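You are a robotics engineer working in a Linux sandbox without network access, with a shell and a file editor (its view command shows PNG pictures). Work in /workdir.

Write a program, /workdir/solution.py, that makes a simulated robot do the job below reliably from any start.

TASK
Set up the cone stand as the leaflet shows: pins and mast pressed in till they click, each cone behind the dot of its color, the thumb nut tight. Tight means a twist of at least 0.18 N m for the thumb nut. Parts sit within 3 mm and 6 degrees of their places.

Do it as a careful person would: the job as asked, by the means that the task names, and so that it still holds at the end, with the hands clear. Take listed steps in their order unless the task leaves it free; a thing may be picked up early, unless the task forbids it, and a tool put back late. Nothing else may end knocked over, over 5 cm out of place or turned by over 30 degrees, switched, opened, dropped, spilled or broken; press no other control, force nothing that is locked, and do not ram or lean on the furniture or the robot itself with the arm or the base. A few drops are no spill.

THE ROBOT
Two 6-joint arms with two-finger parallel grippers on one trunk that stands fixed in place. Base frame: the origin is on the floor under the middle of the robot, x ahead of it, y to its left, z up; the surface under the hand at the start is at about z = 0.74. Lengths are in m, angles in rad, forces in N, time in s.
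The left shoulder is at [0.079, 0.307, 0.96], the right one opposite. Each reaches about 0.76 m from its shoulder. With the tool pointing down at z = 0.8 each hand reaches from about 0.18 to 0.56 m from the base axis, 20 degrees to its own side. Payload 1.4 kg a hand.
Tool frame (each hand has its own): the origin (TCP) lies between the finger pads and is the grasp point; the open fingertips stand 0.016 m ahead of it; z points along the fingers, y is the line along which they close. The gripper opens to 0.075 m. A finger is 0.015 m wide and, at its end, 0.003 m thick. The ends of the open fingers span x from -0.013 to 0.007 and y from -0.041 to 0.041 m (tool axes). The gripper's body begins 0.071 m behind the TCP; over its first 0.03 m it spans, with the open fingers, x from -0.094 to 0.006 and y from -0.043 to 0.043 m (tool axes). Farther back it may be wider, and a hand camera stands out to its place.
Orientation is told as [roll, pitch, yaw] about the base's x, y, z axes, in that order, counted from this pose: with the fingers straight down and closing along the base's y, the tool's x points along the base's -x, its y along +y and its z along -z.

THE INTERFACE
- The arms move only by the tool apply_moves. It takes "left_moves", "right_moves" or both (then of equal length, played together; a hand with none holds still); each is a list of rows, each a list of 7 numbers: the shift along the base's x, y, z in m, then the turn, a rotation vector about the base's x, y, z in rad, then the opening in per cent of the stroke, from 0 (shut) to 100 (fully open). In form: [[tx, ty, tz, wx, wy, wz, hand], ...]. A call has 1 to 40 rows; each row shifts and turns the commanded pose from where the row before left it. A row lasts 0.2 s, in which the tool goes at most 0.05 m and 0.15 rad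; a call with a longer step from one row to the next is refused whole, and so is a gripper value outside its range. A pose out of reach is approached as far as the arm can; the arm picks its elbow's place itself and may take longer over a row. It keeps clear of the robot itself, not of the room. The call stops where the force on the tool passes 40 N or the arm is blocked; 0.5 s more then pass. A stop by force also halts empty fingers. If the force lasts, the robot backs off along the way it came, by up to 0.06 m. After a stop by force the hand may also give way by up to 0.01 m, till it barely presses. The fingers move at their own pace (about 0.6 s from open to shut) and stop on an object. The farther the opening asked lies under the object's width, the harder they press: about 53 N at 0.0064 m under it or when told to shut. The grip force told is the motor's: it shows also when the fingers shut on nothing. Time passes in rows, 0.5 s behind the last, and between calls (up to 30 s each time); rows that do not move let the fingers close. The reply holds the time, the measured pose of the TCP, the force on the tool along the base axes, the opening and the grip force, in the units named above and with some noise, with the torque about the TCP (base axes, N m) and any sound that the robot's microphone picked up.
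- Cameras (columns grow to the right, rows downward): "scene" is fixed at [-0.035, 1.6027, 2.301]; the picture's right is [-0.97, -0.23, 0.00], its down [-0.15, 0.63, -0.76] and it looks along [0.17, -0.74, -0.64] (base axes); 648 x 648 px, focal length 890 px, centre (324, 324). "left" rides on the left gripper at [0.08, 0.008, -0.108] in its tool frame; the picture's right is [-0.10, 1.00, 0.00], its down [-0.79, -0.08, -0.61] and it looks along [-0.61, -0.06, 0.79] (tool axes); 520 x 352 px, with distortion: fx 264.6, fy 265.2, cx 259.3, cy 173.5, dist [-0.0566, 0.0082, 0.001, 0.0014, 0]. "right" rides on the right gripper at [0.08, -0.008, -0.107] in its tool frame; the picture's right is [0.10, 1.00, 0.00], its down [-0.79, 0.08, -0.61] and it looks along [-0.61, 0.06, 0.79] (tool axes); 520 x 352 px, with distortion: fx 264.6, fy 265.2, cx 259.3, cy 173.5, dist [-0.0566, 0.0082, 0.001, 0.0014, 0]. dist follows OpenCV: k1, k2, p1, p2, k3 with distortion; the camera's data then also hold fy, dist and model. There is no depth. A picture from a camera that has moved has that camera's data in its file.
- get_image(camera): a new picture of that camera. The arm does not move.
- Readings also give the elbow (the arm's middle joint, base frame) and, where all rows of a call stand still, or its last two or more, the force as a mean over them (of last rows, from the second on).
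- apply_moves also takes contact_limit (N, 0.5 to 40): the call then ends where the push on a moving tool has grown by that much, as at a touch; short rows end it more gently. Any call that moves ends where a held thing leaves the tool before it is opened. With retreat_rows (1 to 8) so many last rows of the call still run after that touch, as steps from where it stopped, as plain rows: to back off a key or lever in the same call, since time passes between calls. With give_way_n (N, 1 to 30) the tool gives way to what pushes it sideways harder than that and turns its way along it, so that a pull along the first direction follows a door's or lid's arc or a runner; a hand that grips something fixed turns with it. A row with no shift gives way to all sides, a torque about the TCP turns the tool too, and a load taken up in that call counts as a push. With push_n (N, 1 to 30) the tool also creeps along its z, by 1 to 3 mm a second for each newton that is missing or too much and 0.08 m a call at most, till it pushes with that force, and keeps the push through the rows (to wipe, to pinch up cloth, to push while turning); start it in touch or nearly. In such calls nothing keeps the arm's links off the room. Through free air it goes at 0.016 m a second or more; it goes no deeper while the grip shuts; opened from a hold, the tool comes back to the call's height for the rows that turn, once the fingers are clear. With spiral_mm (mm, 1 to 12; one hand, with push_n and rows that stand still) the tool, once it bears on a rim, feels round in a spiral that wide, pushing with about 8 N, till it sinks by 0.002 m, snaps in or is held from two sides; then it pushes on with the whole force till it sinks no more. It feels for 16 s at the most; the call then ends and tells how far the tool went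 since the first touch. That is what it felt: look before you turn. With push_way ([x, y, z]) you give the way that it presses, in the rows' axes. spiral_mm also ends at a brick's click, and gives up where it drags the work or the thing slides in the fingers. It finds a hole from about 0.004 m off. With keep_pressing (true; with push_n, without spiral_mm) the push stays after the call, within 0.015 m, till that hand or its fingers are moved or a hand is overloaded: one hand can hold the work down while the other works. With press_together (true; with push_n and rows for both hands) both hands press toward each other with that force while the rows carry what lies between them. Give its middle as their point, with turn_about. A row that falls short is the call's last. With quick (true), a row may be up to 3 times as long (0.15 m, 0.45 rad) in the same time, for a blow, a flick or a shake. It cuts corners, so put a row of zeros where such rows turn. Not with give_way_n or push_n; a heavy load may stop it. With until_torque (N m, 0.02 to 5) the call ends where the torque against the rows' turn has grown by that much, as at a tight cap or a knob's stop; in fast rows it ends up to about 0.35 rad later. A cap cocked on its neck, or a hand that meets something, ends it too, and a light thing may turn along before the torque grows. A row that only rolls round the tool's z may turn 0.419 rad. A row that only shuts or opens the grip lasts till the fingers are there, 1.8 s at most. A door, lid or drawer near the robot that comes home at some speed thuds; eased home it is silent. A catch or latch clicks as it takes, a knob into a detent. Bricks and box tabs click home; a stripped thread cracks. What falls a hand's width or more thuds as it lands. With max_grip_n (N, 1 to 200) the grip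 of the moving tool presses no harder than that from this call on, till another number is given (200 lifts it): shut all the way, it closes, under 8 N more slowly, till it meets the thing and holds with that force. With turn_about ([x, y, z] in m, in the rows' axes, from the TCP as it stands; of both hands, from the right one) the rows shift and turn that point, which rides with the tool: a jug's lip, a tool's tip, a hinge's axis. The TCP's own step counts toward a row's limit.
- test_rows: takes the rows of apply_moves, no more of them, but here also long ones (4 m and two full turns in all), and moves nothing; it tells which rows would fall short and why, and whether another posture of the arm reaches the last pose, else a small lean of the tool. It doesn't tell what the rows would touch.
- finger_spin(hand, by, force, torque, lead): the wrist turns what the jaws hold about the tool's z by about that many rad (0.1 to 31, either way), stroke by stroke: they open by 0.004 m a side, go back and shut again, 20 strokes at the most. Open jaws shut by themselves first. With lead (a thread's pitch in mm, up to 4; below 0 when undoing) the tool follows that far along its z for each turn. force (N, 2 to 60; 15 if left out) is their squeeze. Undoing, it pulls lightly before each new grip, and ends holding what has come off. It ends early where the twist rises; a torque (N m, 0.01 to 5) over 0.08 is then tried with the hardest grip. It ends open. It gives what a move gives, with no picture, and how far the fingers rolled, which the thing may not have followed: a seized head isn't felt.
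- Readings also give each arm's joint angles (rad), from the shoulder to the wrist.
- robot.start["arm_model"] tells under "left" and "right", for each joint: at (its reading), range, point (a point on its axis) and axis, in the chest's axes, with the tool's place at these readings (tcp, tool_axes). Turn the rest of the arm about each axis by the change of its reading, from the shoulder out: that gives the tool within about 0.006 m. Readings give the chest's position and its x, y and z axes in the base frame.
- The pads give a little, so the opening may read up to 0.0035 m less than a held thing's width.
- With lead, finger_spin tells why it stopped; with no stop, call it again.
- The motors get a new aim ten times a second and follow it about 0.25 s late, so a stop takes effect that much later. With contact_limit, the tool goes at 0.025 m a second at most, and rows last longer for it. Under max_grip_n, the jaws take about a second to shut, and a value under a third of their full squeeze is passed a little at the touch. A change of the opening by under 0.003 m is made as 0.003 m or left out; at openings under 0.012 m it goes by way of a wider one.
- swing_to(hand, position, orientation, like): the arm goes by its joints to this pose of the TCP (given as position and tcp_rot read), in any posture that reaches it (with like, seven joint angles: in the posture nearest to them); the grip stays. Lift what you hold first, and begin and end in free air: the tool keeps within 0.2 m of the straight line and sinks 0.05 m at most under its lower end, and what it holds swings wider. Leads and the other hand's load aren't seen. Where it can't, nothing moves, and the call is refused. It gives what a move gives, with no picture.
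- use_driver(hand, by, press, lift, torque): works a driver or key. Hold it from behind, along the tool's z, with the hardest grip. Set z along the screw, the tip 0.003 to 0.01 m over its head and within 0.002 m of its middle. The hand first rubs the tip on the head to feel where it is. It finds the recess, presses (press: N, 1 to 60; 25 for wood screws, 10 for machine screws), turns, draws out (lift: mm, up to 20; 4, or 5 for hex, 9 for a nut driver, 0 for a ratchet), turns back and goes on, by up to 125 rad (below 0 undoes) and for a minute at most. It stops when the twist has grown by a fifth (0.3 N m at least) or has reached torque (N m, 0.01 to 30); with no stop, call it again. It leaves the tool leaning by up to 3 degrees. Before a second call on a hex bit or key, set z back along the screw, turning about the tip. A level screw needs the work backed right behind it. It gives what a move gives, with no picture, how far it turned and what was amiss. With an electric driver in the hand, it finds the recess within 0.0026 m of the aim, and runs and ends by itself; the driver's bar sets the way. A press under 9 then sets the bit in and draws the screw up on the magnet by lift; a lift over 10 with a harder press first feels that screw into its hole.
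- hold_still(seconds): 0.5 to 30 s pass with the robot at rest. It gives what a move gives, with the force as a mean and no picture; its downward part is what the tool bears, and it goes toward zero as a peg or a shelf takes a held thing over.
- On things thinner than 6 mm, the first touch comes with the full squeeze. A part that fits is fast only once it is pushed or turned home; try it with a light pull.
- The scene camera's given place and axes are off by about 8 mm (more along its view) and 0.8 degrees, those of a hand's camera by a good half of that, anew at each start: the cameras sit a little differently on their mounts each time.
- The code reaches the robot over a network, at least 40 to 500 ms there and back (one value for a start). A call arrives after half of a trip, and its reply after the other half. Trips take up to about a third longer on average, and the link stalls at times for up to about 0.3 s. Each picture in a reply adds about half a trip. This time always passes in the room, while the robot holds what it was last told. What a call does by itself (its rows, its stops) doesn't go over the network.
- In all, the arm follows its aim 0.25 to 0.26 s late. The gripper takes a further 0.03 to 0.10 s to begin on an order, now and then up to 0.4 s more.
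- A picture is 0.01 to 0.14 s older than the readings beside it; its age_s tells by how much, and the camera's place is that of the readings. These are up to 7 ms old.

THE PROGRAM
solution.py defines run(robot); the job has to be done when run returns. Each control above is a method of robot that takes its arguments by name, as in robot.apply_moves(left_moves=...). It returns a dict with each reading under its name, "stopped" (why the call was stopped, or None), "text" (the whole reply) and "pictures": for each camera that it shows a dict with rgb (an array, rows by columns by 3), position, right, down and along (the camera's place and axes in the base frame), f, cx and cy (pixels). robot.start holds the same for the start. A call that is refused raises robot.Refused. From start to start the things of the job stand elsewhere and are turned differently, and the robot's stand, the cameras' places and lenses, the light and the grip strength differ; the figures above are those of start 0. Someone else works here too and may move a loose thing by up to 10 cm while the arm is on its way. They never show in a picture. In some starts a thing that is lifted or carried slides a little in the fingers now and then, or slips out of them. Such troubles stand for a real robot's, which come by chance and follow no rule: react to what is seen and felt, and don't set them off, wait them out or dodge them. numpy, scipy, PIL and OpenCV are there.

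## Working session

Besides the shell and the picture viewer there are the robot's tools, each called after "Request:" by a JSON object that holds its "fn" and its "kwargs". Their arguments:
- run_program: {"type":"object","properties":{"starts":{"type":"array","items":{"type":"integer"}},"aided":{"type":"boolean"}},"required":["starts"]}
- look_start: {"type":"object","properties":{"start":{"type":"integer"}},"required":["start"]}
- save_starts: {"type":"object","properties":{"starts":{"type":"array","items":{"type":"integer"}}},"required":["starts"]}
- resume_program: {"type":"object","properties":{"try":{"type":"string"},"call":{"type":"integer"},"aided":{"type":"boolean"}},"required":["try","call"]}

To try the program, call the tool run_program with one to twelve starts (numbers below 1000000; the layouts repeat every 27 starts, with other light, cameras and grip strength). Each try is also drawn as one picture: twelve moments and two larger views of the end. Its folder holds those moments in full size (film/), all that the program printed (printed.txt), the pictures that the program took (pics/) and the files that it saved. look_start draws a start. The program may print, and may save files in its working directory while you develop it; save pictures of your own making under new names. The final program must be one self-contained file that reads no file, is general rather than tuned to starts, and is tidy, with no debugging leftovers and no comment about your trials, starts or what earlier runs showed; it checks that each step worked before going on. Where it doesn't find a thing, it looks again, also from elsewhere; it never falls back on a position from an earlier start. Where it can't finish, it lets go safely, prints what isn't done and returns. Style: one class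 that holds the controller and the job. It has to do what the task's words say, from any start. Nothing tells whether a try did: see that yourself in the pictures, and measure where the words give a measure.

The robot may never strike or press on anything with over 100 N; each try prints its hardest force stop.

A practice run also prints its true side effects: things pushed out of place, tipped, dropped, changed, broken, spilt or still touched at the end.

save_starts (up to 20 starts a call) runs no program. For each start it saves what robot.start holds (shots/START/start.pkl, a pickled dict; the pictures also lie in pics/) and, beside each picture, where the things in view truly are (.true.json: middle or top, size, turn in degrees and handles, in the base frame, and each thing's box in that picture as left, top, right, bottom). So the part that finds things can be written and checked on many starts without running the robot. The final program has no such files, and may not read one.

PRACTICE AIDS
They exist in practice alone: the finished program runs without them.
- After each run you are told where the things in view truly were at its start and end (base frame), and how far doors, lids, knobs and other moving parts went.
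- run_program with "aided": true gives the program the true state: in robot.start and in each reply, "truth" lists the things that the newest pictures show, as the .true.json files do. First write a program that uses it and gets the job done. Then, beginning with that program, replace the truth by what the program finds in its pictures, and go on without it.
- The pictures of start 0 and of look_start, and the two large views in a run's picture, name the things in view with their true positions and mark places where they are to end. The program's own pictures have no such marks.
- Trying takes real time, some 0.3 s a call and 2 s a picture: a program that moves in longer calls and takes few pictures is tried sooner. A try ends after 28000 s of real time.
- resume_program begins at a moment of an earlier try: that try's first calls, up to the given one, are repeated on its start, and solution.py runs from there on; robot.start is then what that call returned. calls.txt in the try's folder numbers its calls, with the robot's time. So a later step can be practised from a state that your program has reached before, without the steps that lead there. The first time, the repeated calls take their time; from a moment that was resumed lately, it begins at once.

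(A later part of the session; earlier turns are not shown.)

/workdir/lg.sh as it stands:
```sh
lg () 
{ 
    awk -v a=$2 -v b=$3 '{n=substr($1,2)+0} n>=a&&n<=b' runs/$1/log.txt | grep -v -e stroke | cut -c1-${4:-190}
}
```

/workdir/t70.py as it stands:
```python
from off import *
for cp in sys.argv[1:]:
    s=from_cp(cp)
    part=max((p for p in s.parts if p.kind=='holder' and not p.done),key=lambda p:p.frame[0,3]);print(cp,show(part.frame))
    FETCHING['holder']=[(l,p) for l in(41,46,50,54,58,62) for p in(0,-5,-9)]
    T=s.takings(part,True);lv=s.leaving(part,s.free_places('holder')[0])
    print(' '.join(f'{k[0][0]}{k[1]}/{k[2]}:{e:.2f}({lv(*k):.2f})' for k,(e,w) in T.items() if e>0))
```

```bash
cd /workdir && ls runs/040_start258/cp_* runs/040_start256/cp_*hold* runs/034_start150/cp_*hold* | sed 's/.*start//' | tr '\n' ' '; grep -n "checkpoint" runs/040_start258/log.txt | sed -n 6,12p; python3 t70.py runs/040_start258/cp_09_holder.pkl runs/040_start256/cp_08_holder.pkl runs/041_start264/cp_09_holder.pkl runs/034_start150/cp_09_holder.pkl 2>&1 | grep -v "^ \|Trace"; . ./lg.sh;  lg 040_start258 428 501 170 | grep -v press
```

```text
150/cp_06_holder.pkl 150/cp_07_holder.pkl 150/cp_08_holder.pkl 150/cp_09_holder.pkl 150/cp_10_holder.pkl 150/cp_11_holder.pkl 256/cp_05_holder.pkl 256/cp_06_holder.pkl 256/cp_07_holder.pkl 256/cp_08_holder.pkl 256/cp_09_holder.pkl 258/cp_01_pin.pkl 258/cp_02_pin.pkl 258/cp_03_pin.pkl 258/cp_04_pin.pkl 258/cp_05_pin.pkl 258/cp_06_holder.pkl 258/cp_07_holder.pkl 258/cp_08_holder.pkl 258/cp_09_holder.pkl 258/cp_10_holder.pkl 258/cp_11_cone.pkl 258/cp_12_cone.pkl 258/cp_13_cone.pkl 258/cp_14_cone.pkl 258/cp_15_mast.pkl 258/cp_16_bar.pkl 258/cp_17_nut.pkl 258/cp_18_nut.pkl 258/cp_19_end.pkl 237:[287 t547] checkpoint 06_holder call 287 cpu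 79
270:[323 t611] checkpoint 07_holder call 323 cpu 92
300:[358 t673] checkpoint 08_holder call 358 cpu 104
330:[391 t738] checkpoint 09_holder call 391 cpu 117
369:[428 t811] checkpoint 10_holder call 428 cpu 138
421:[501 t960] checkpoint 11_cone call 501 cpu 162
450:[536 t1029] checkpoint 12_cone call 536 cpu 172
runs/040_start258/cp_09_holder.pkl [729.3 249.9 743.2] yaw -89.9 tilt 1.1

runs/040_start256/cp_08_holder.pkl [665.6 273.5 743.3] yaw -90.3 tilt 9.3
l35/0:0.04(0.93) l41/0:0.10(0.81) l46/0:0.10(0.89) l41/-5:0.09(0.79) l41/-9:0.05(0.82) l46/-5:0.08(0.89) l46/-9:0.10(0.89) l50/0:0.11(0.88) l50/-5:0.19(0.88) l50/-9:0.28(0.88) l54/0:0.30(0.88) l54/-5:0.25(0.88) l54/-9:0.30(0.76) l58/0:0.25(0.75) l58/-9:0.03(0.68)
FileNotFoundError: [Errno 2] No such file or directory: 'runs/041_start264/cp_09_holder.pkl'
[428 t811] confirm mast [0.89, 0.84] [-0.2  0.2 -1.7  0.2  0.1  0.4]
[428 t811]   placed False 
[428 t811] checkpoint 10_holder call 428 cpu 138
[428 t811] GRASP holder  left az 105 lean 50 follow 1 roll -9 past -9 ease 0.19 [729.3 249.9 743.2] yaw -89.9 tilt 1.1
[432 t832]   fit sight holder 0.99 d [10.6  0.1 -7.2] z 736.0 tilt 1.7
[434 t835]   fit sight holder 0.97 d [-0.3  0.4 -1.3] z 734.7 tilt 1.8
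[436 t837]   fit sight holder 0.36 d [ 0.3 -0.2 -2.7] z 732.0 tilt 2.9
[436 t837] TROUBLE RuntimeError('the holder is not where it was') ['fit_next:2509', 'take:2114', 'hold:2103', 'grasp:2658', 'grasp:2086', 'sight:2152']
[436 t837] recover
[449 t860]   fit find_lost holder 1.00 d [13.8 -4.5  0.3] z 740.3 tilt 0.6
[449 t860] GRASP holder  left az 60 lean 50 follow 1 roll 17 past -9 ease 0.11 [737.8 251.5 740.3] yaw -89.8 tilt 0.6
[452 t869]   fit sight holder 0.99 d [ 4.7 -4.5 -4.5] z 735.8 tilt 1.1
[454 t872]   fit sight holder 0.98 d [-0.3 -0.5 -1.9] z 733.9 tilt 1.2
[456 t874]   fit sight holder 0.92 d [ 0.1 -0.   0.2] z 734.1 tilt 1.3
[459 t879]   shut 36.5
[461 t880]    wide [0.26] [0.48] [ -1.8  -3.6  -6.  -22.1  10.    0.1]
[461 t880] measure holder [0.48] marks 0/0 grip [ -0.5  -3.4  -8.  -22.5  10.9  -0.1]
[461 t880] DELIVER holder None [750.4 254.5 735.2] yaw -89.9 tilt 28.9
[462 t883]   lookouts [] inf
[463 t883]    wide [0.23] [0.5] [ -0.3  -3.2  -7.4 -23.1  10.9  -0.4]
[463 t883] measure holder [0.5] marks 0/0 grip [ 0.2  0.4  0.  -0.1 -0.  -0. ]
[463 t883]     at [-16.4  -6.6  36.4] 
[467 t890]    wide [0.32] [0.52] [ 1.2  1.1 -4.1  3.4 -1.8 -2.1]
[467 t890] measure holder [0.52] marks 0/0 grip [  2.6   3.6   4.2  24.9 -12.   -1.7]
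[467 t890]     at [ 1.2  4.6 10.5] 
[467 t890] recover
[474 t907] DELIVER holder base [ 388.4 -190.1  761. ] yaw 0.0 tilt 0.0
[477 t922]   lookouts [array([ -57.8, -284.2,  134.8])] 1.07
[480 t928]    wide [0.28, 0.22] [0.84, 0.75] [ 2.1 -1.5 -6.5 -4.2 -4.  -0.6]
[480 t928] measure holder [0.84, 0.75] marks 343/416 grip [ 1.  -3.3 -0.1 -4.1 -3.7  1.5]
[480 t928]     at [-8.6  0.1 98.2] 
[486 t939]    wide [0.79, 0.85] [0.83, 0.85] [ 0.1  0.2 -0.   0.  -0.   0.2]
[486 t939] measure holder [0.79, 0.85] marks 361/407 grip [ 0.6  2.1  0.2  0.1 -0.4 -0. ]
[486 t939]     at [ 1.6  1.1 71.4] 
[490 t946] measure holder [0.8, 0.85] marks 362/407 grip [ 0.1 -0.3 -0.6  0.   0.1 -0.5]
[490 t946]     at [-0.1  1.  70.3] 
[496 t953]    wide [0.93, 0.73] [0.7, 0.68] [-0.3 -0.3 -1.2 -2.8  1.5 -0.3]
[496 t953] measure holder [0.93, 0.73] marks 280/413 grip [-0.2  0.9  0.9 -0.2  0.2 -0.4]
[496 t953]     at [ 0.6  0.2 -0.2] 
[501 t960] confirm holder [0.84, 0.67] [ 0.4 -0.1 -0.  -0.3  0.6 -0.4]
[501 t960]   placed True 
[501 t960] checkpoint 11_cone call 501 cpu 162
[501 t960] GRASP cone yellow right az 75 lean 30 follow 1 roll 0 past 0 ease 0.82 [ 614.1 -426.9  745.3] yaw -89.6 tilt 0.5
```

```bash
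cd /workdir && python3 t70.py runs/040_start258/cp_10_holder.pkl runs/034_start150/cp_11_holder.pkl runs/034_start150/cp_10_holder.pkl 2>&1 | grep -v "^ \|Trace"; python3 vw.py "040_start258:[434,436,454,456,461,467]" 1.2 0 0 3
```

```text
runs/040_start258/cp_10_holder.pkl [729.3 249.9 743.2] yaw -89.9 tilt 1.1
l41/0:0.04(0.81) l46/0:0.12(0.75) l41/-5:0.07(0.78) l41/-9:0.09(0.71) l46/-5:0.19(0.72) l46/-9:0.23(0.73) l50/0:0.28(0.73) l50/-5:0.37(0.70) l50/-9:0.43(0.71) l54/0:0.34(0.71) l54/-5:0.34(0.68) l54/-9:0.35(0.69)
runs/034_start150/cp_11_holder.pkl [425.7 214.2 747.9] yaw -0.4 tilt 0.7
l12/0:1.00(0.00) l3/0:1.00(0.00) l20/0:1.00(0.00) l28/0:1.00(0.00) l35/0:1.00(0.82) l41/0:1.00(0.81) l46/0:1.00(0.76) l41/-5:1.00(0.79) l41/-9:1.00(0.75) l46/-5:0.99(0.73) l46/-9:0.99(0.73) l50/0:0.99(0.73) l50/-5:0.99(0.70) l50/-9:0.99(0.71) l54/0:0.66(0.71) l54/-5:0.67(0.69) l54/-9:0.67(0.70) r3/0:0.04(0.98) r20/0:0.07(0.99) r28/0:0.14(0.99) r35/0:0.30(0.99) r41/0:0.77(0.99) r46/0:0.99(0.99) r41/-5:0.86(0.99) r41/-9:0.93(0.99) r46/-5:0.99(0.99) r46/-9:0.99(0.99) r50/0:0.98(0.99) r50/-5:0.98(0.99) r50/-9:0.98(0.97) r54/0:0.65(0.93) r54/-5:0.65(0.93) r54/-9:0.65(0.93)
runs/034_start150/cp_10_holder.pkl [741.6 250.2 735.9] yaw -89.5 tilt 1.5
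l46/0:0.04(0.76) l46/-5:0.07(0.73) l46/-9:0.08(0.73) l50/0:0.11(0.73) l50/-5:0.18(0.70) l50/-9:0.23(0.71)
```

View /workdir/v/a.png

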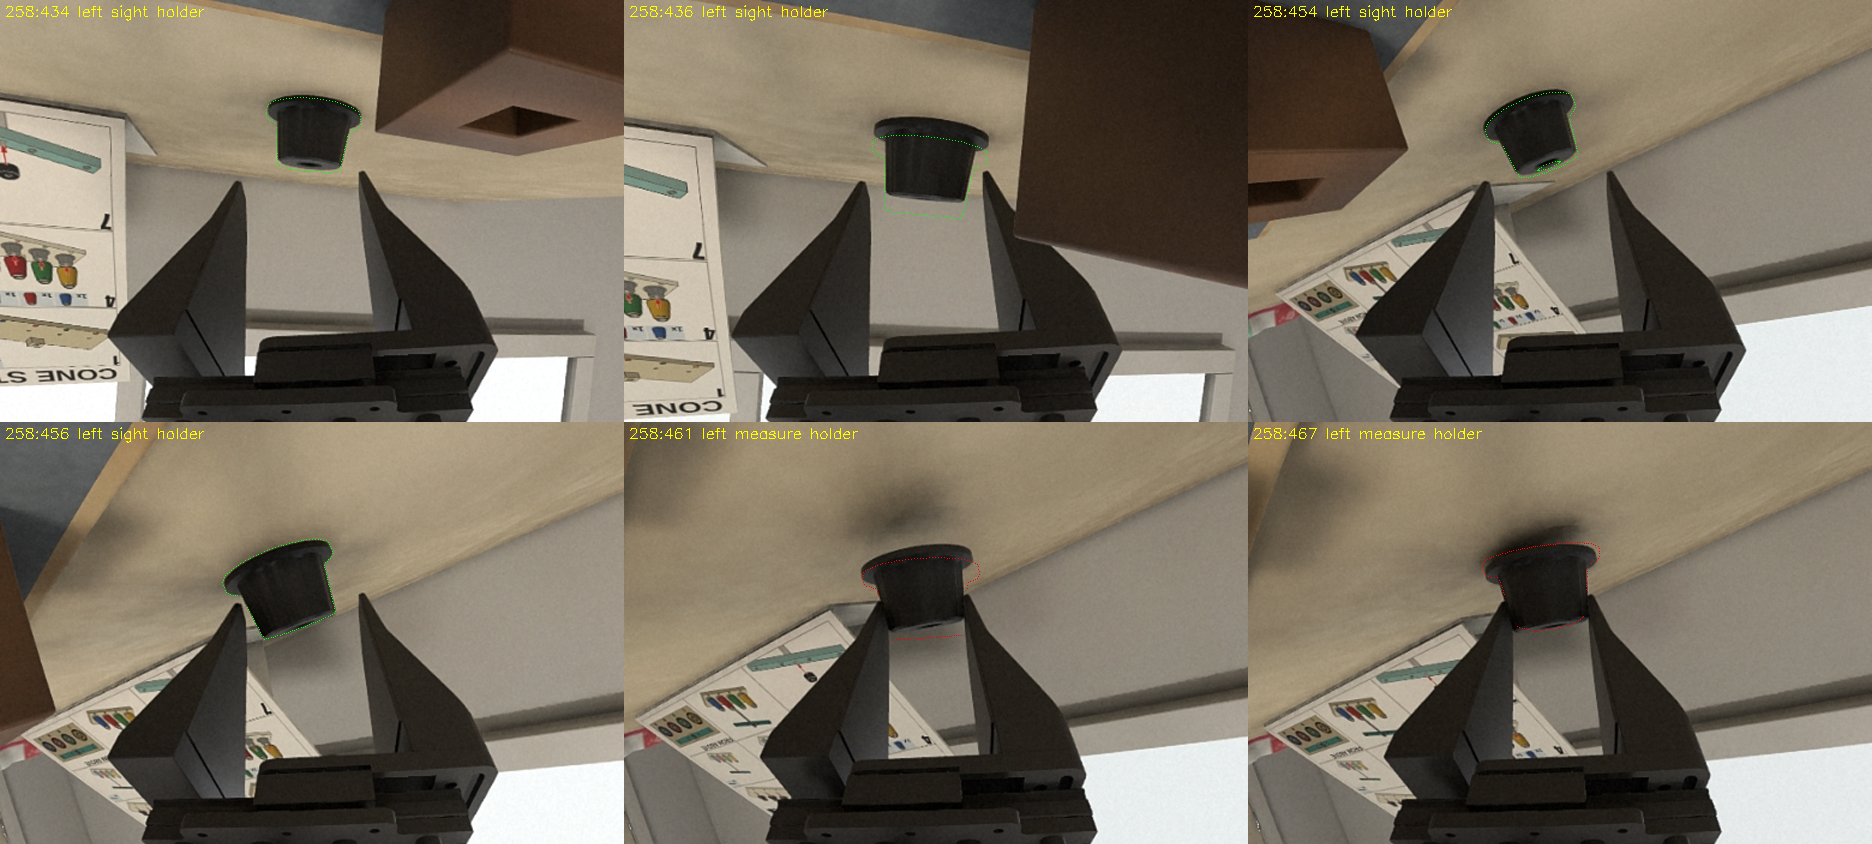

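```bash
cd /workdir; ls; ls runs | tail -5; wc -l src/*; diff -r src old/src_040 && echo same
```

```text
__pycache__
a2.py
a3.py
a4.py
a5.py
a6.py
cal.pkl
cam.py
dev.py
dump.py
dump.txt
dump2.py
e1.py
e10.py
e11.py
e12.py
e13.py
e14.py
e15.py
e16.py
e17.py
e18.py
e19.py
e2.py
e20.py
e21.py
e22.py
e23.py
e24.py
e25.py
e26.py
e27.py
e28.py
e29.py
e3.py
e30.py
e31.py
e32.py
e33.py
e34.py
e4.py
e5.py
e6.py
e7.py
e8.py
e9.py
ed.py
fin.py
kin.py
lg.sh
lib.py
mk.sh
mont.py
off.py
old
pics
pm.py
runs
shots
shots.py
sm.py
solution.py
src
start0
t1.py
t10.py
t11.py
t12.py
t13.py
t14.py
t15.py
t16.py
t17.py
t18.py
t19.py
t2.py
t20.py
t21.py
t22.py
t23.py
t24.py
t25.py
t26.py
t27.py
t28.py
t29.py
t3.py
t30.py
t31.py
t32.py
t33.py
t34.py
t35.py
t36.py
t37.py
t38.py
t39.py
t4.py
t40.py
t41.py
t42.py
t43.py
t44.py
t45.py
t46.py
t47.py
t48.py
t49.py
t5.py
t50.py
t51.py
t52.py
t53.py
t54.py
t55.py
t56.py
t57.py
t58.py
t59.py
t6.py
t60.py
t61.py
t62.py
t63.py
t64.py
t65.py
t66.py
t67.py
t68.py
t69.py
t7.py
t70.py
t8.py
t9.py
v
vw.py
x1.py
x10.py
x11.py
x2.py
x3.py
x4.py
x5.py
x6.py
x7.py
x8.py
xl.py
041_start267
041_start268
041_start269
041_start270
041_start271
   284 src/a_geo.py
   315 src/b_vis.py
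   394 src/c_parts.py
   502 src/d_ctl.py
   337 src/e_see.py
   237 src/f_plan.py
   516 src/g_job.py
  2585 total
same
```

```bash
cd /workdir; cat src/c_parts.py
```

```text
# ------------------------------------------------------------------------------------ parts
# A part's frame lies in the middle of its underside, with z up; the bar runs along its y.

# The stacked convex pieces of each kind: half x, half y, lower and upper radius, low, high (mm).
SHAPES = {'pin': [(0, 0, 4, 4, 0, 12), (0, 0, 6, 6, 12, 79), (0, 0, 6, 4, 79, 82)],
          'mast': [(6, 6, 0, 0, 0, 169), (0, 0, 2.8, 2.8, 169, 190)],
          'holder': [(0, 0, 26.5, 26.5, 0, 3.7), (0, 0, 21.2, 17.6, 3.7, 30)],
          'cone': [(0, 0, 27.3, 20.4, 9, 75), (0, 0, 14.3, 14.3, 75, 86)],
          'bar': [(11, 122, 0, 0, 0, 16)],
          'nut': [(0, 0, 11.8, 11.8, 0, 15)],
          'rack': [(15, 115, 0, 0, 0, 16)],
          'block': [(20, 20, 0, 0, 0, 30)],
          'base': [(66, 146, 0, 0, 0, 21)],
          'socket': [(15, 15, 0, 0, 0, 24)]}
# Circles on a kind's top: y, radius (mm) and shade.
RINGS = {'pin': [(0, 4, -1)], 'holder': [(0, 6.7, 1)], 'cone': [(0, 11.9, 1)], 'nut': [(0, 3.5, 1), (0, 11.85, 0)],
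         'bar': [(y, 5, -1) for y in (-108, -36, 36, 108)] + [(0, 3.3, 1)],
         'rack': [(y, 4.4, 1) for y in (-90, -30, 30, 90)]}
SHADES = {'holder': 1, 'nut': 1}
SUNK = {('pin', 'rack'): 11.9, ('pin', 'base'): 11.9, ('mast', 'rack'): 30, ('mast', 'base'): 24}
RACK_SEATS = {'pin': [shift(0, y, 0.004) for y in (0.09, 0.03, -0.03, -0.09)], 'mast': [shift(0.08, 0.03)]}


def piece_corners(half_x, half_y, lower, upper, low, high):
    count = 32 if lower else 4
    angles = (np.arange(count) + 0.5) * 2 * math.pi / count
    out = np.c_[np.cos(angles), np.sin(angles)]
    return np.vstack([np.c_[np.sign(out) * (half_x, half_y) + radius * out, np.full(count, z)]
                      for radius, z in ((lower, low), (upper, high))]) * MM


def creases(piece, eye, spacing):
    """The edges between two faces of a box that both show well from an eye."""
    middle, half = piece.mean(0), np.ptp(piece, axis=0) / 2
    corner, beyond = middle + np.sign(eye - middle) * half, abs(eye - middle) - half
    rows = []
    for along, one, two in ((0, 1, 2), (1, 0, 2), (2, 0, 1)):
        if min(beyond[one] * half[two], beyond[two] * half[one]) > 0.75 * spacing * norm(corner - eye):
            end = corner - 2 * (corner - middle) * np.eye(3)[along]
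            rows.append(line(corner, end, int(norm(np.cross(end - corner, unit(corner + end - 2 * eye))) / spacing)))
    return rows


def silhouette(kind):
    """The outline of a kind as seen from an eye: its rings, and its pieces' rims and creases."""
    pieces = [piece_corners(*piece) for piece in SHAPES[kind]]
    if kind == 'nut':    # it is wider between its chamfers
        pieces = [np.vstack(pieces + [piece_corners(0, 0, 12.6, 12.6, 1.2, 13.8)])]
    top = SHAPES[kind][-1][-1] * MM

    def outline(eye):
        ahead = unit(UP * top / 2 - eye)
        across = unit(np.cross(ahead, (0.123, 0.456, 0.789)))
        spacing = norm(UP * top / 2 - eye) / 130

        def flat(points):
            return (points - eye) @ np.c_[np.cross(ahead, across), across] / np.maximum(
                (points - eye) @ ahead, 1e-3)[:, None]

        rims = [piece[cv2.convexHull(np.float32(100 * flat(piece)), returnPoints=False)[:, 0]]
                for piece in pieces]
        rings = [(np.array([0, y * MM, top]), radius * MM, shade) for y, radius, shade in RINGS.get(kind, ())
                 if eye[2] - top > 0.15 * norm(eye)]
        rows = [arc(centre, radius, int(5 * radius / spacing) + 1, shade) for centre, radius, shade in rings]
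        rows += [row for piece in pieces if len(piece) == 8 for row in creases(piece, eye, spacing)]
        for rim in rims:
            edges = np.roll(rim, -1, 0) - rim
            lengths = norm(np.cross(edges, unit(rim - eye)))
            ends = np.cumsum(lengths)
            at = np.arange(spacing / 2, ends[-1], spacing)
            index = np.searchsorted(ends, at)
            points = rim[index] + edges[index] * (1 - (ends[index] - at) / lengths[index])[:, None]
            free = np.minimum(ends[index] - at, at - ends[index] + lengths[index]) > (
                0.5 * spacing * (len(rim) < 9))
            for centre, radius, _ in rings:
                free &= norm(points - centre) > 1.05 * radius
            for other in rims:
                if other is not rim:
                    walls = unit(np.cross(other - eye, np.roll(other, -1, 0) - eye))
                    free &= ((points - eye) @ walls.T).max(1) > 0.4 * spacing
            rows.append(np.c_[points, unit(edges[index]), np.full(len(at), SHADES.get(kind, 0))][free])
        return np.vstack(rows)

    return outline


def filling(kind):
    """Balls (x, y, z, radius) that fill a kind."""
    balls = []
    for half_x, half_y, radius, _, low, high in SHAPES[kind]:
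        size = min(half_x + radius, (high - low) / 2, 12)
        inner = piece_corners(max(half_x - size, 0), 0, max(radius - size, 1e-3), 0, 0, 0)[:32:4] / MM
        balls += [(x, y + along, z, size) for x, y, _ in np.unique(inner.round(1) + 0.0, axis=0)
                  for along in np.linspace(-1, 1, 1 + half_y // 10) * max(half_y - size, 0)
                  for z in np.linspace(low + size, high - size, max(1, int((high - low) / size / 1.5)))]
    return np.array(balls) * MM


OUTLINES = {kind: silhouette(kind) for kind in SHAPES}
HULLS = {kind: np.vstack([piece_corners(*piece) for piece in SHAPES[kind]]) for kind in SHAPES}
BALLS = {kind: filling(kind) for kind in SHAPES}


class Part:
    """A thing of the job.  It lies loose, sits in a parent or is held by a hand."""

    def __init__(self, kind, colour=None, parent=None, seat=None):
        self.kind, self.colour, self.done = kind, colour, False
        self.frame, self.last = None, (0.4, 0.0, TABLE)    # no frame: it is lost
        self.parent, self.seat = parent, seat              # seat: its pose in the parent's frame
        self.place, self.moves, self.refits = None, 0, 0   # place: the one that it has gone into
        self.hand, self.grip = None, None                  # grip: its pose in the tool's frame
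        self.hold, self.doubt = None, None                 # the grip without the arm's error, its covariance
        self.holds, self.origin = [], None                 # the first grip, squared and not; the tool's pose then

    @property
    def middle(self):
        return carry(self.frame, UP * MIDDLES.get(self.kind, 0) * MM)

    @property
    def fallen(self):
        """Whether it is a pin, the mast or a cone that has fallen over."""
        return self.kind in FALLEN and lies(self.frame)

    @property
    def overturned(self):
        """Whether it is the bar, lying on its edge."""
        return self.kind == 'bar' and lies(self.frame)

    @property
    def roll(self):
        """The turn about its own y that would bring it upright."""
        return math.atan2(self.frame[2, 0], self.frame[2, 2])

    @property
    def stance(self):
        """The frame, in its own, that it is taken by; for an overturned bar, that of an upright one in its stead."""
        return self.rolled(math.copysign(90 * DEG, self.roll)) @ shift(z=3 * MM) if self.overturned else np.eye(4)

    @property
    def wide(self):
        """How far the fingers open for it; less for a fallen rod, which may lie close to something."""
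        return GRIPS[self.kind].wide - 0.012 * (self.fallen and self.kind in RACK_SEATS)

    def rolled(self, angle):
        """A turn about its own y through its middle: it rolls the bar over, and swaps a fallen part's ends."""
        middle = shift(z=MIDDLES.get(self.kind, 0) * MM)
        return middle @ about_y(angle) @ inverse(middle)


def outline_of(part, sunk=None):
    """A part's outline without what is sunk in its parent."""
    sunk = SUNK.get((part.kind, part.parent and part.parent.kind), -1) * MM if sunk is None else sunk
    return lambda eye: (lambda rows: rows[rows[:, 2] >= sunk])(OUTLINES[part.kind](eye))


def balls_at(frame, balls):
    return np.c_[carry(frame, balls[:, :3]), balls[:, 3]]


def blocks_of(part):
    if lies(part.frame):
        return [block(shift(x, y), 0, 0, radius, z - radius, z + radius)
                for x, y, z, radius in balls_at(part.frame, BALLS[part.kind])]
    blocks = []
    for half_x, half_y, radius, _, low, high in np.array(SHAPES[part.kind]) * MM:
        middle = part.frame @ shift(z=(low + high) / 2)
        rise = (high - low) / 2 + abs(middle[2, :2]) @ (half_x + radius, half_y + radius)
        blocks.append(block(middle, half_x, half_y, radius, middle[2, 3] - rise, middle[2, 3] + rise))
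    return blocks


# ---------------------------------------------------------------------------------- finding

# Against the base's cream: log of red and of blue over green, tolerance, least and most green.
TINTS = {'dark': (-0.04, 0.12, 0.2, 0.0, 0.42), 'wood': (0.27, -0.12, 0.18, 0.1, 0.62),
         'teal': (-0.75, 0.1, 0.35, 0.2, 1.2), 'yellow': (0.24, -1.15, 0.55, 0.2, 1.0),
         'green': (-0.67, -0.44, 0.33, 0.15, 0.9), 'red': (1.15, 0.1, 0.6, 0.05, 0.6),
         'blue': (-0.58, 0.6, 0.33, 0.1, 0.7), 'steel': (-0.03, 0.095, 0.055, 0.42, 3.0)}
# For each kind: its tint, and the height, half x, half y and radius of its middle section (mm).
SECTIONS = {'holder': ('dark', 14, 0, 0, 20), 'nut': ('dark', 11, 0, 0, 11), 'cone': (None, 35, 0, 0, 22),
            'bar': ('teal', 15, 9, 120, 0), 'rack': ('wood', 16, 13, 113, 0)}
# The same for the kinds that can fall over, as they lie along y; how far up them that middle is; and their poses then.
FALLEN_SECTIONS = {'cone': (None, 24, 20, 30, 3), 'pin': ('steel', 6, 4, 38, 0), 'mast': ('steel', 6, 4, 82, 0)}
MIDDLES = {'cone': 42, 'pin': 45.5, 'mast': 84.5, 'bar': 8}
FALLEN = {kind: shift(z=FALLEN_SECTIONS[kind][1] * MM) @ about_x(-tilt * DEG) @ shift(z=-MIDDLES[kind] * MM)
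          for kind, tilt in (('cone', 95.5), ('pin', 90), ('mast', 90))}
# The bar on its edge, and tipped from there so far that it falls upright.
ON_EDGE, TIPPED = (shift(z=height * MM) @ about_y(angle * DEG) @ shift(z=-MIDDLES['bar'] * MM)
                   for height, angle in ((11, 90), (16, 38)))
TRAY_HALF, CELL = 0.13, 0.004
CELLS = np.stack(np.meshgrid(np.arange(0.1, 0.86, CELL), np.arange(-0.76, 0.76, CELL), indexing='ij'), -1)


def square(size):
    return np.ones((size, size), np.uint8)


def tint_mask(shot, tint):
    red, blue, tolerance, least, most = TINTS[tint]
    r, g, b = np.moveaxis((shot.smooth + 1) / shot.hand.cream, 2, 0)
    near = np.hypot(np.log(r / g) - red, np.log(b / g) - blue) < tolerance
    return np.float32(near & (g > least) & (g < most))


def best_patches(layer, half_x, half_y, radius, yaws, count):
    """Level poses, best first, where a map of the cells shows a rounded rectangle."""
    def outside(points, yaw):
        return norm(np.maximum(abs(points @ spin(yaw)[:2, :2]) - (half_x, half_y), 0)) - radius

    size, scores = int((math.hypot(half_x, half_y) + radius) / CELL) + 6, []
    for yaw in yaws:
        out = outside(np.moveaxis(np.mgrid[-size:size + 1, -size:size + 1], 0, 2) * CELL, yaw)
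        inside, around = out <= 0, (out > 2 * CELL) & (out < 5 * CELL)
        scores.append(cv2.filter2D(np.float32(layer), -1, inside / inside.sum() - 0.6 * around / around.sum()))
    best, frames = np.max(scores, 0), []
    while len(frames) < count and best.max() > 0.25:
        i, j = np.unravel_index(best.argmax(), best.shape)
        frames.append(shift(*CELLS[i, j]) @ spin(yaws[np.argmax([s[i, j] for s in scores])]))
        best[outside(CELLS - CELLS[i, j], heading(frames[-1])) < (half_x + radius) / 2] = 0
    return frames


def tint_map(views, heights, tint):
    """For each cell, the share of the views that show a tint at its height."""
    points, votes, sights = np.dstack([CELLS, heights]), 0, 0
    for shot, hidden in views:
        pixels = project(shot, points)
        weight = in_view(shot, pixels, hidden) / norm(points - place_of(shot.camera)) ** 2
        votes, sights = votes + weight * sample(tint_mask(shot, tint), pixels), sights + weight
    return np.float32(votes / (sights + 0.3))


def likely_places(views, ground, allowed, tint, section):
    """Poses on a map of the ground's heights, best first, where the views agree on a patch of a tint and size."""
    height, half_x, half_y, radius = np.array(section) * MM
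    layer = tint_map(views, ground + height, tint) * allowed
    yaws = np.arange(-90, 90, 4 if half_y else 180) * DEG
    frames = best_patches(layer, half_x, half_y, radius, yaws, 1 if tint == 'steel' else 4)
    return [shift(z=on_map(ground, place_of(frame))) @ frame for frame in frames]


def sight_of(shot, hidden, outline, frame):
    """How well an outline at a pose shows in a shot: its visible points times their share."""
    if carry(inverse(shot.camera), place_of(frame))[2] < 0.02:
        return 0.0
    seen = in_view(shot, trace(shot, frame, outline)[1], hidden)
    return seen.sum() * seen.mean()


def match(view, outline, frame, offsets, doubt):
    """Fits an outline in a view, starting at the best of the shifted poses."""
    start = best_shift([view], [frame], outline, offsets)
    return fit_outline(view, outline, start, doubt, (5, 4, 3, 2, 2))


def evidence(sights, own, rival):
    """How well fitted outlines lie on edges after one move, counting only where they would not after a rival one."""
    total = 0.0
    for sight in sights:
        _, pixels, normals, shades = trace(sight.shot, sight.frame @ own, sight.outline)
        distinct = norm(pixels[:, None] - trace(sight.shot, sight.frame @ rival, sight.outline)[1]).min(1) > 2
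        offsets, contrast = find_edges(sight.shot, pixels, normals, shades, 2)
        total += (((contrast > 0.06) & (abs(offsets) < 1.2)) - 0.4) @ (distinct & in_view(sight.shot, pixels, sight.hidden))
    return total


def fuse(fits):
    """One pose from fits in several shots, whose cameras are each a little off."""
    fits = sorted(fits, key=lambda fit: -fit.share)
    best, information, pull = fits[0], 0, 0
    for fit in fits:
        if fit.share >= 0.7 * best.share and norm(gap(best.frame, fit.frame)[:3]) < 0.02:
            lever = transport(inverse(fit.frame) @ fit.shot.camera)
            weight = np.linalg.inv(4 * fit.doubt + lever @ spread(*[0.002] * 3, *[0.01] * 3) @ lever.T)
            information, pull = information + weight, pull + weight @ gap(best.frame, fit.frame)
    return Record(frame=best.frame @ nudge(np.linalg.solve(information, pull)),
                  share=np.mean([fit.share for fit in fits[:2]]))


def ground_colours(views):
    """The ground's brightness and warmth in each cell, as logarithms."""
    points = np.dstack([CELLS, np.full(CELLS.shape[:2], TRAY)])
    layers = []
    for shot, hidden in views:
        pixels = project(shot, points)
        red, green, blue = np.moveaxis(np.log((sample(shot.smooth, pixels) + 1) / shot.hand.cream), 2, 0)
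        layers.append(np.ma.array([green, red - blue], mask=[~in_view(shot, pixels, hidden)] * 2))
    middle = np.ma.median(np.ma.stack(layers), 0)
    nearest = tuple(distance_transform_edt(np.ma.getmaskarray(middle[0]), return_indices=True)[1])
    return np.dstack([cv2.medianBlur(np.float32(layer.data[nearest]), 5) for layer in middle])


def ground_map(colours, base):
    """The trays' poses and, for each cell, whether it is bare table and whether it is in a tray."""
    around = carry(base, frame_lines(0 * UP, 0.095, 0.16, (20, 10))[:, :3])
    light, warmth = np.moveaxis(colours - np.median(on_map(colours, around), 0), 2, 0)
    trays = best_patches(warmth < -0.18, TRAY_HALF, TRAY_HALF, 0, np.arange(-30, 31) * DEG, 2)
    points = np.dstack([CELLS, np.zeros(CELLS.shape[:2])])
    out = np.min([np.ones(light.shape)] + [abs(carry(inverse(tray), points)[..., :2]).max(-1) - TRAY_HALF
                                           for tray in trays], 0)
    alike, steps = np.exp(-(light / 0.4) ** 2 - (warmth / 0.1) ** 2), []
    for slope in np.linspace(-0.2, 0.2, 41):
        depth = CELLS[..., 0] + slope * CELLS[..., 1]
        for edge in np.arange(0.13, base[0, 3] - 0.04, CELL):
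            band = (abs(depth - edge) < 4 * CELL) & (abs(CELLS[..., 1]) < 0.5) & (out > 0.01)
            steps.append(((alike[band] - 0.4) @ np.sign(depth[band] - edge), slope, edge))
    _, slope, edge = max(steps)
    bare = (abs(warmth) < 0.075) & (CELLS[..., 0] + slope * CELLS[..., 1] > edge) & (out > 0.008)
    return trays, bare, out < 0


def rim_blocks(tray):
    return [block(tray @ spin(k * math.pi / 2) @ shift(TRAY_HALF + 2 * MM), 2 * MM, TRAY_HALF, 0, TABLE, RIM)
            for k in range(4)]


def on_map(layer, points):
    index = np.clip(np.round((points[..., :2] - CELLS[0, 0]) / CELL), 0, np.array(layer.shape[:2]) - 1).astype(int)
    return layer[index[..., 0], index[..., 1]]


def clutter_blocks(known, behind):
    """Blocks along the rims of whatever hides the ground behind a line, such as the leaflet."""
    inner = cv2.erode(cv2.morphologyEx(np.uint8(~known), cv2.MORPH_OPEN, square(9)), square(7))
    rim = (inner > cv2.erode(inner, square(13))) & (CELLS[..., 0] > behind)
    return [block(shift(x, y), 0, 0, 0.02, TABLE, TABLE + 0.17) for x, y in CELLS[::6, ::6][rim[::6, ::6]]
            if math.hypot(x - 0.06, abs(y) - 0.3) < 0.8]


# ----------------------------------------------------------------------------------- grasps

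def grip_spec(height, ahead, width, wide, lift, force, weight, leans, azimuths=range(0, 360, 15), turns=None):
    """How a kind is held.

    The pads' middle lies at a height on it and ahead of the TCP; the fingers open wide, close to
    its width and lift it (all in mm).  The first of the leans is the best.  The hand may face along
    the azimuths in its frame, and it fits its place at the turns (all in degrees).
    """
    return Record(height=height * MM, ahead=ahead * MM, width=width * MM, wide=wide * MM, lift=lift * MM,
                  force=force, weight=weight, leans=leans, azimuths=azimuths, turns=turns or azimuths)


GRIPS = {'pin': grip_spec(62, 0, 11.5, 38, 24, 60, 0.1, (25, 18, 32, 38, 44, 50)),
         'holder': grip_spec(27, 0, 39, 54, 25, 30, 0.15, (12, 3, 20, 28, 35, 41, 46)),
         'cone': grip_spec(66, 0, 45, 66, 25, 20, 0.3, (15, 5, 23, 30, 36, 42, 48)),
         'mast': grip_spec(140, 0, 11.5, 38, 44, 60, 0.55, (18, 10, 25, 31, 37, 43, 49), range(0, 360, 90)),
         'bar': grip_spec(12, 9, 22, 36, 30, 40, 0.3, (15, 5, 23, 30, 35, 40, 44), (90, 270), (0, 180)),
         'nut': grip_spec(11.5, 9, 25, 42, 30, 28, 0.05, (20, 12, 26, 32, 38, 44)),
         'socket': grip_spec(17, 4, 30, 56, 0, 50, 0.0, (20, 10, 28, 35, 41, 47), (0,))}
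# Further grips, good only for fetching a part from where it is hard to reach: the lean (degrees), and how
# far past the part's middle the pads lie (mm).
BACKWARD = [(lean, 0) for lean in (-10, -18, -26, -34)]
FETCHING = {'holder': BACKWARD + [(41, -9), (46, -9), (50, -9), (54, -9)], 'cone': BACKWARD + [(54, 0), (54, -9), (62, -9)],
            'bar': [(-8, 0), *itertools.product((-8, 5, 20, 35), (-90, -45, 45, 90))], 'nut': BACKWARD + [(48, 0)]}
# Leans against a fallen part's own axis: those that it can be stood up with, and those good only for fetching it.
RIGHTING, LEVEL = (56, 50, 62, 68, -44, -50, -56), (75, 90, 105, 120, 135, -65, -80, -95, -110, -125)
HOVER = 0.012
# Where a part is tried, one after the other, against where it should fit: x, y and yaw on a widening spiral.
PECKS = [np.array([0.6 * MM * k ** 0.5 * math.cos(2.4 * k), 0.6 * MM * k ** 0.5 * math.sin(2.4 * k),
                   2.5 * DEG * math.sin(1.1 * k)]) for k in (0, 0, *range(19))]


def plain_grip(part, lean, past=0):
    """A part's pose in the frame of a tool that holds it with a lean (degrees), past its middle (mm)."""
    spec = GRIPS[part.kind]
    return inverse(part.stance @ spin(spec.azimuths[0] * DEG) @ hand_pose((past * MM, 0, spec.height), 0, lean * DEG)
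                   @ shift(z=-spec.ahead))


def between_pads(part, grip):
    """A part's pose in the tool's frame after the closing pads have squared and centred it."""
    height, grip = shift(z=GRIPS[part.kind].height), grip @ part.stance
    point, up = carry(grip, place_of(height)) * (1, 0, 1), unit(grip[:3, 2] * (1, 0, 1))
    across = unit(np.cross(up, grip[:3, 0]))
    if SHAPES[part.kind][0][0]:
        across = max((0, 1, 0), (0, -1, 0), np.cross(up, (0, 1, 0)), np.cross(up, (0, -1, 0)), key=across.dot)
    return pose(point, np.c_[np.cross(across, up), across, up]) @ inverse(part.stance @ height)


def new_place(kind, parent, seat, entry=0, free=0, deep=0, lookouts=0, slack=3, colour=None):
    """Where a part goes: a seat in its parent's frame, or in the robot's for no parent.

    Counted from its seat up, the part first meets its counterpart at entry, stops sliding freely at
    free, and is safely in below deep.  The other hand watches from so many lookouts while it is
    lined up to within the slack (all in mm).
    """
    return Record(kind=kind, parent=parent, seat=seat, entry=entry * MM, free=free * MM, deep=deep * MM,
                  lookouts=lookouts, slack=slack * MM, colour=colour)


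def place_frame(place):
    return place.seat if place.parent is None else place.parent.frame @ place.seat
```

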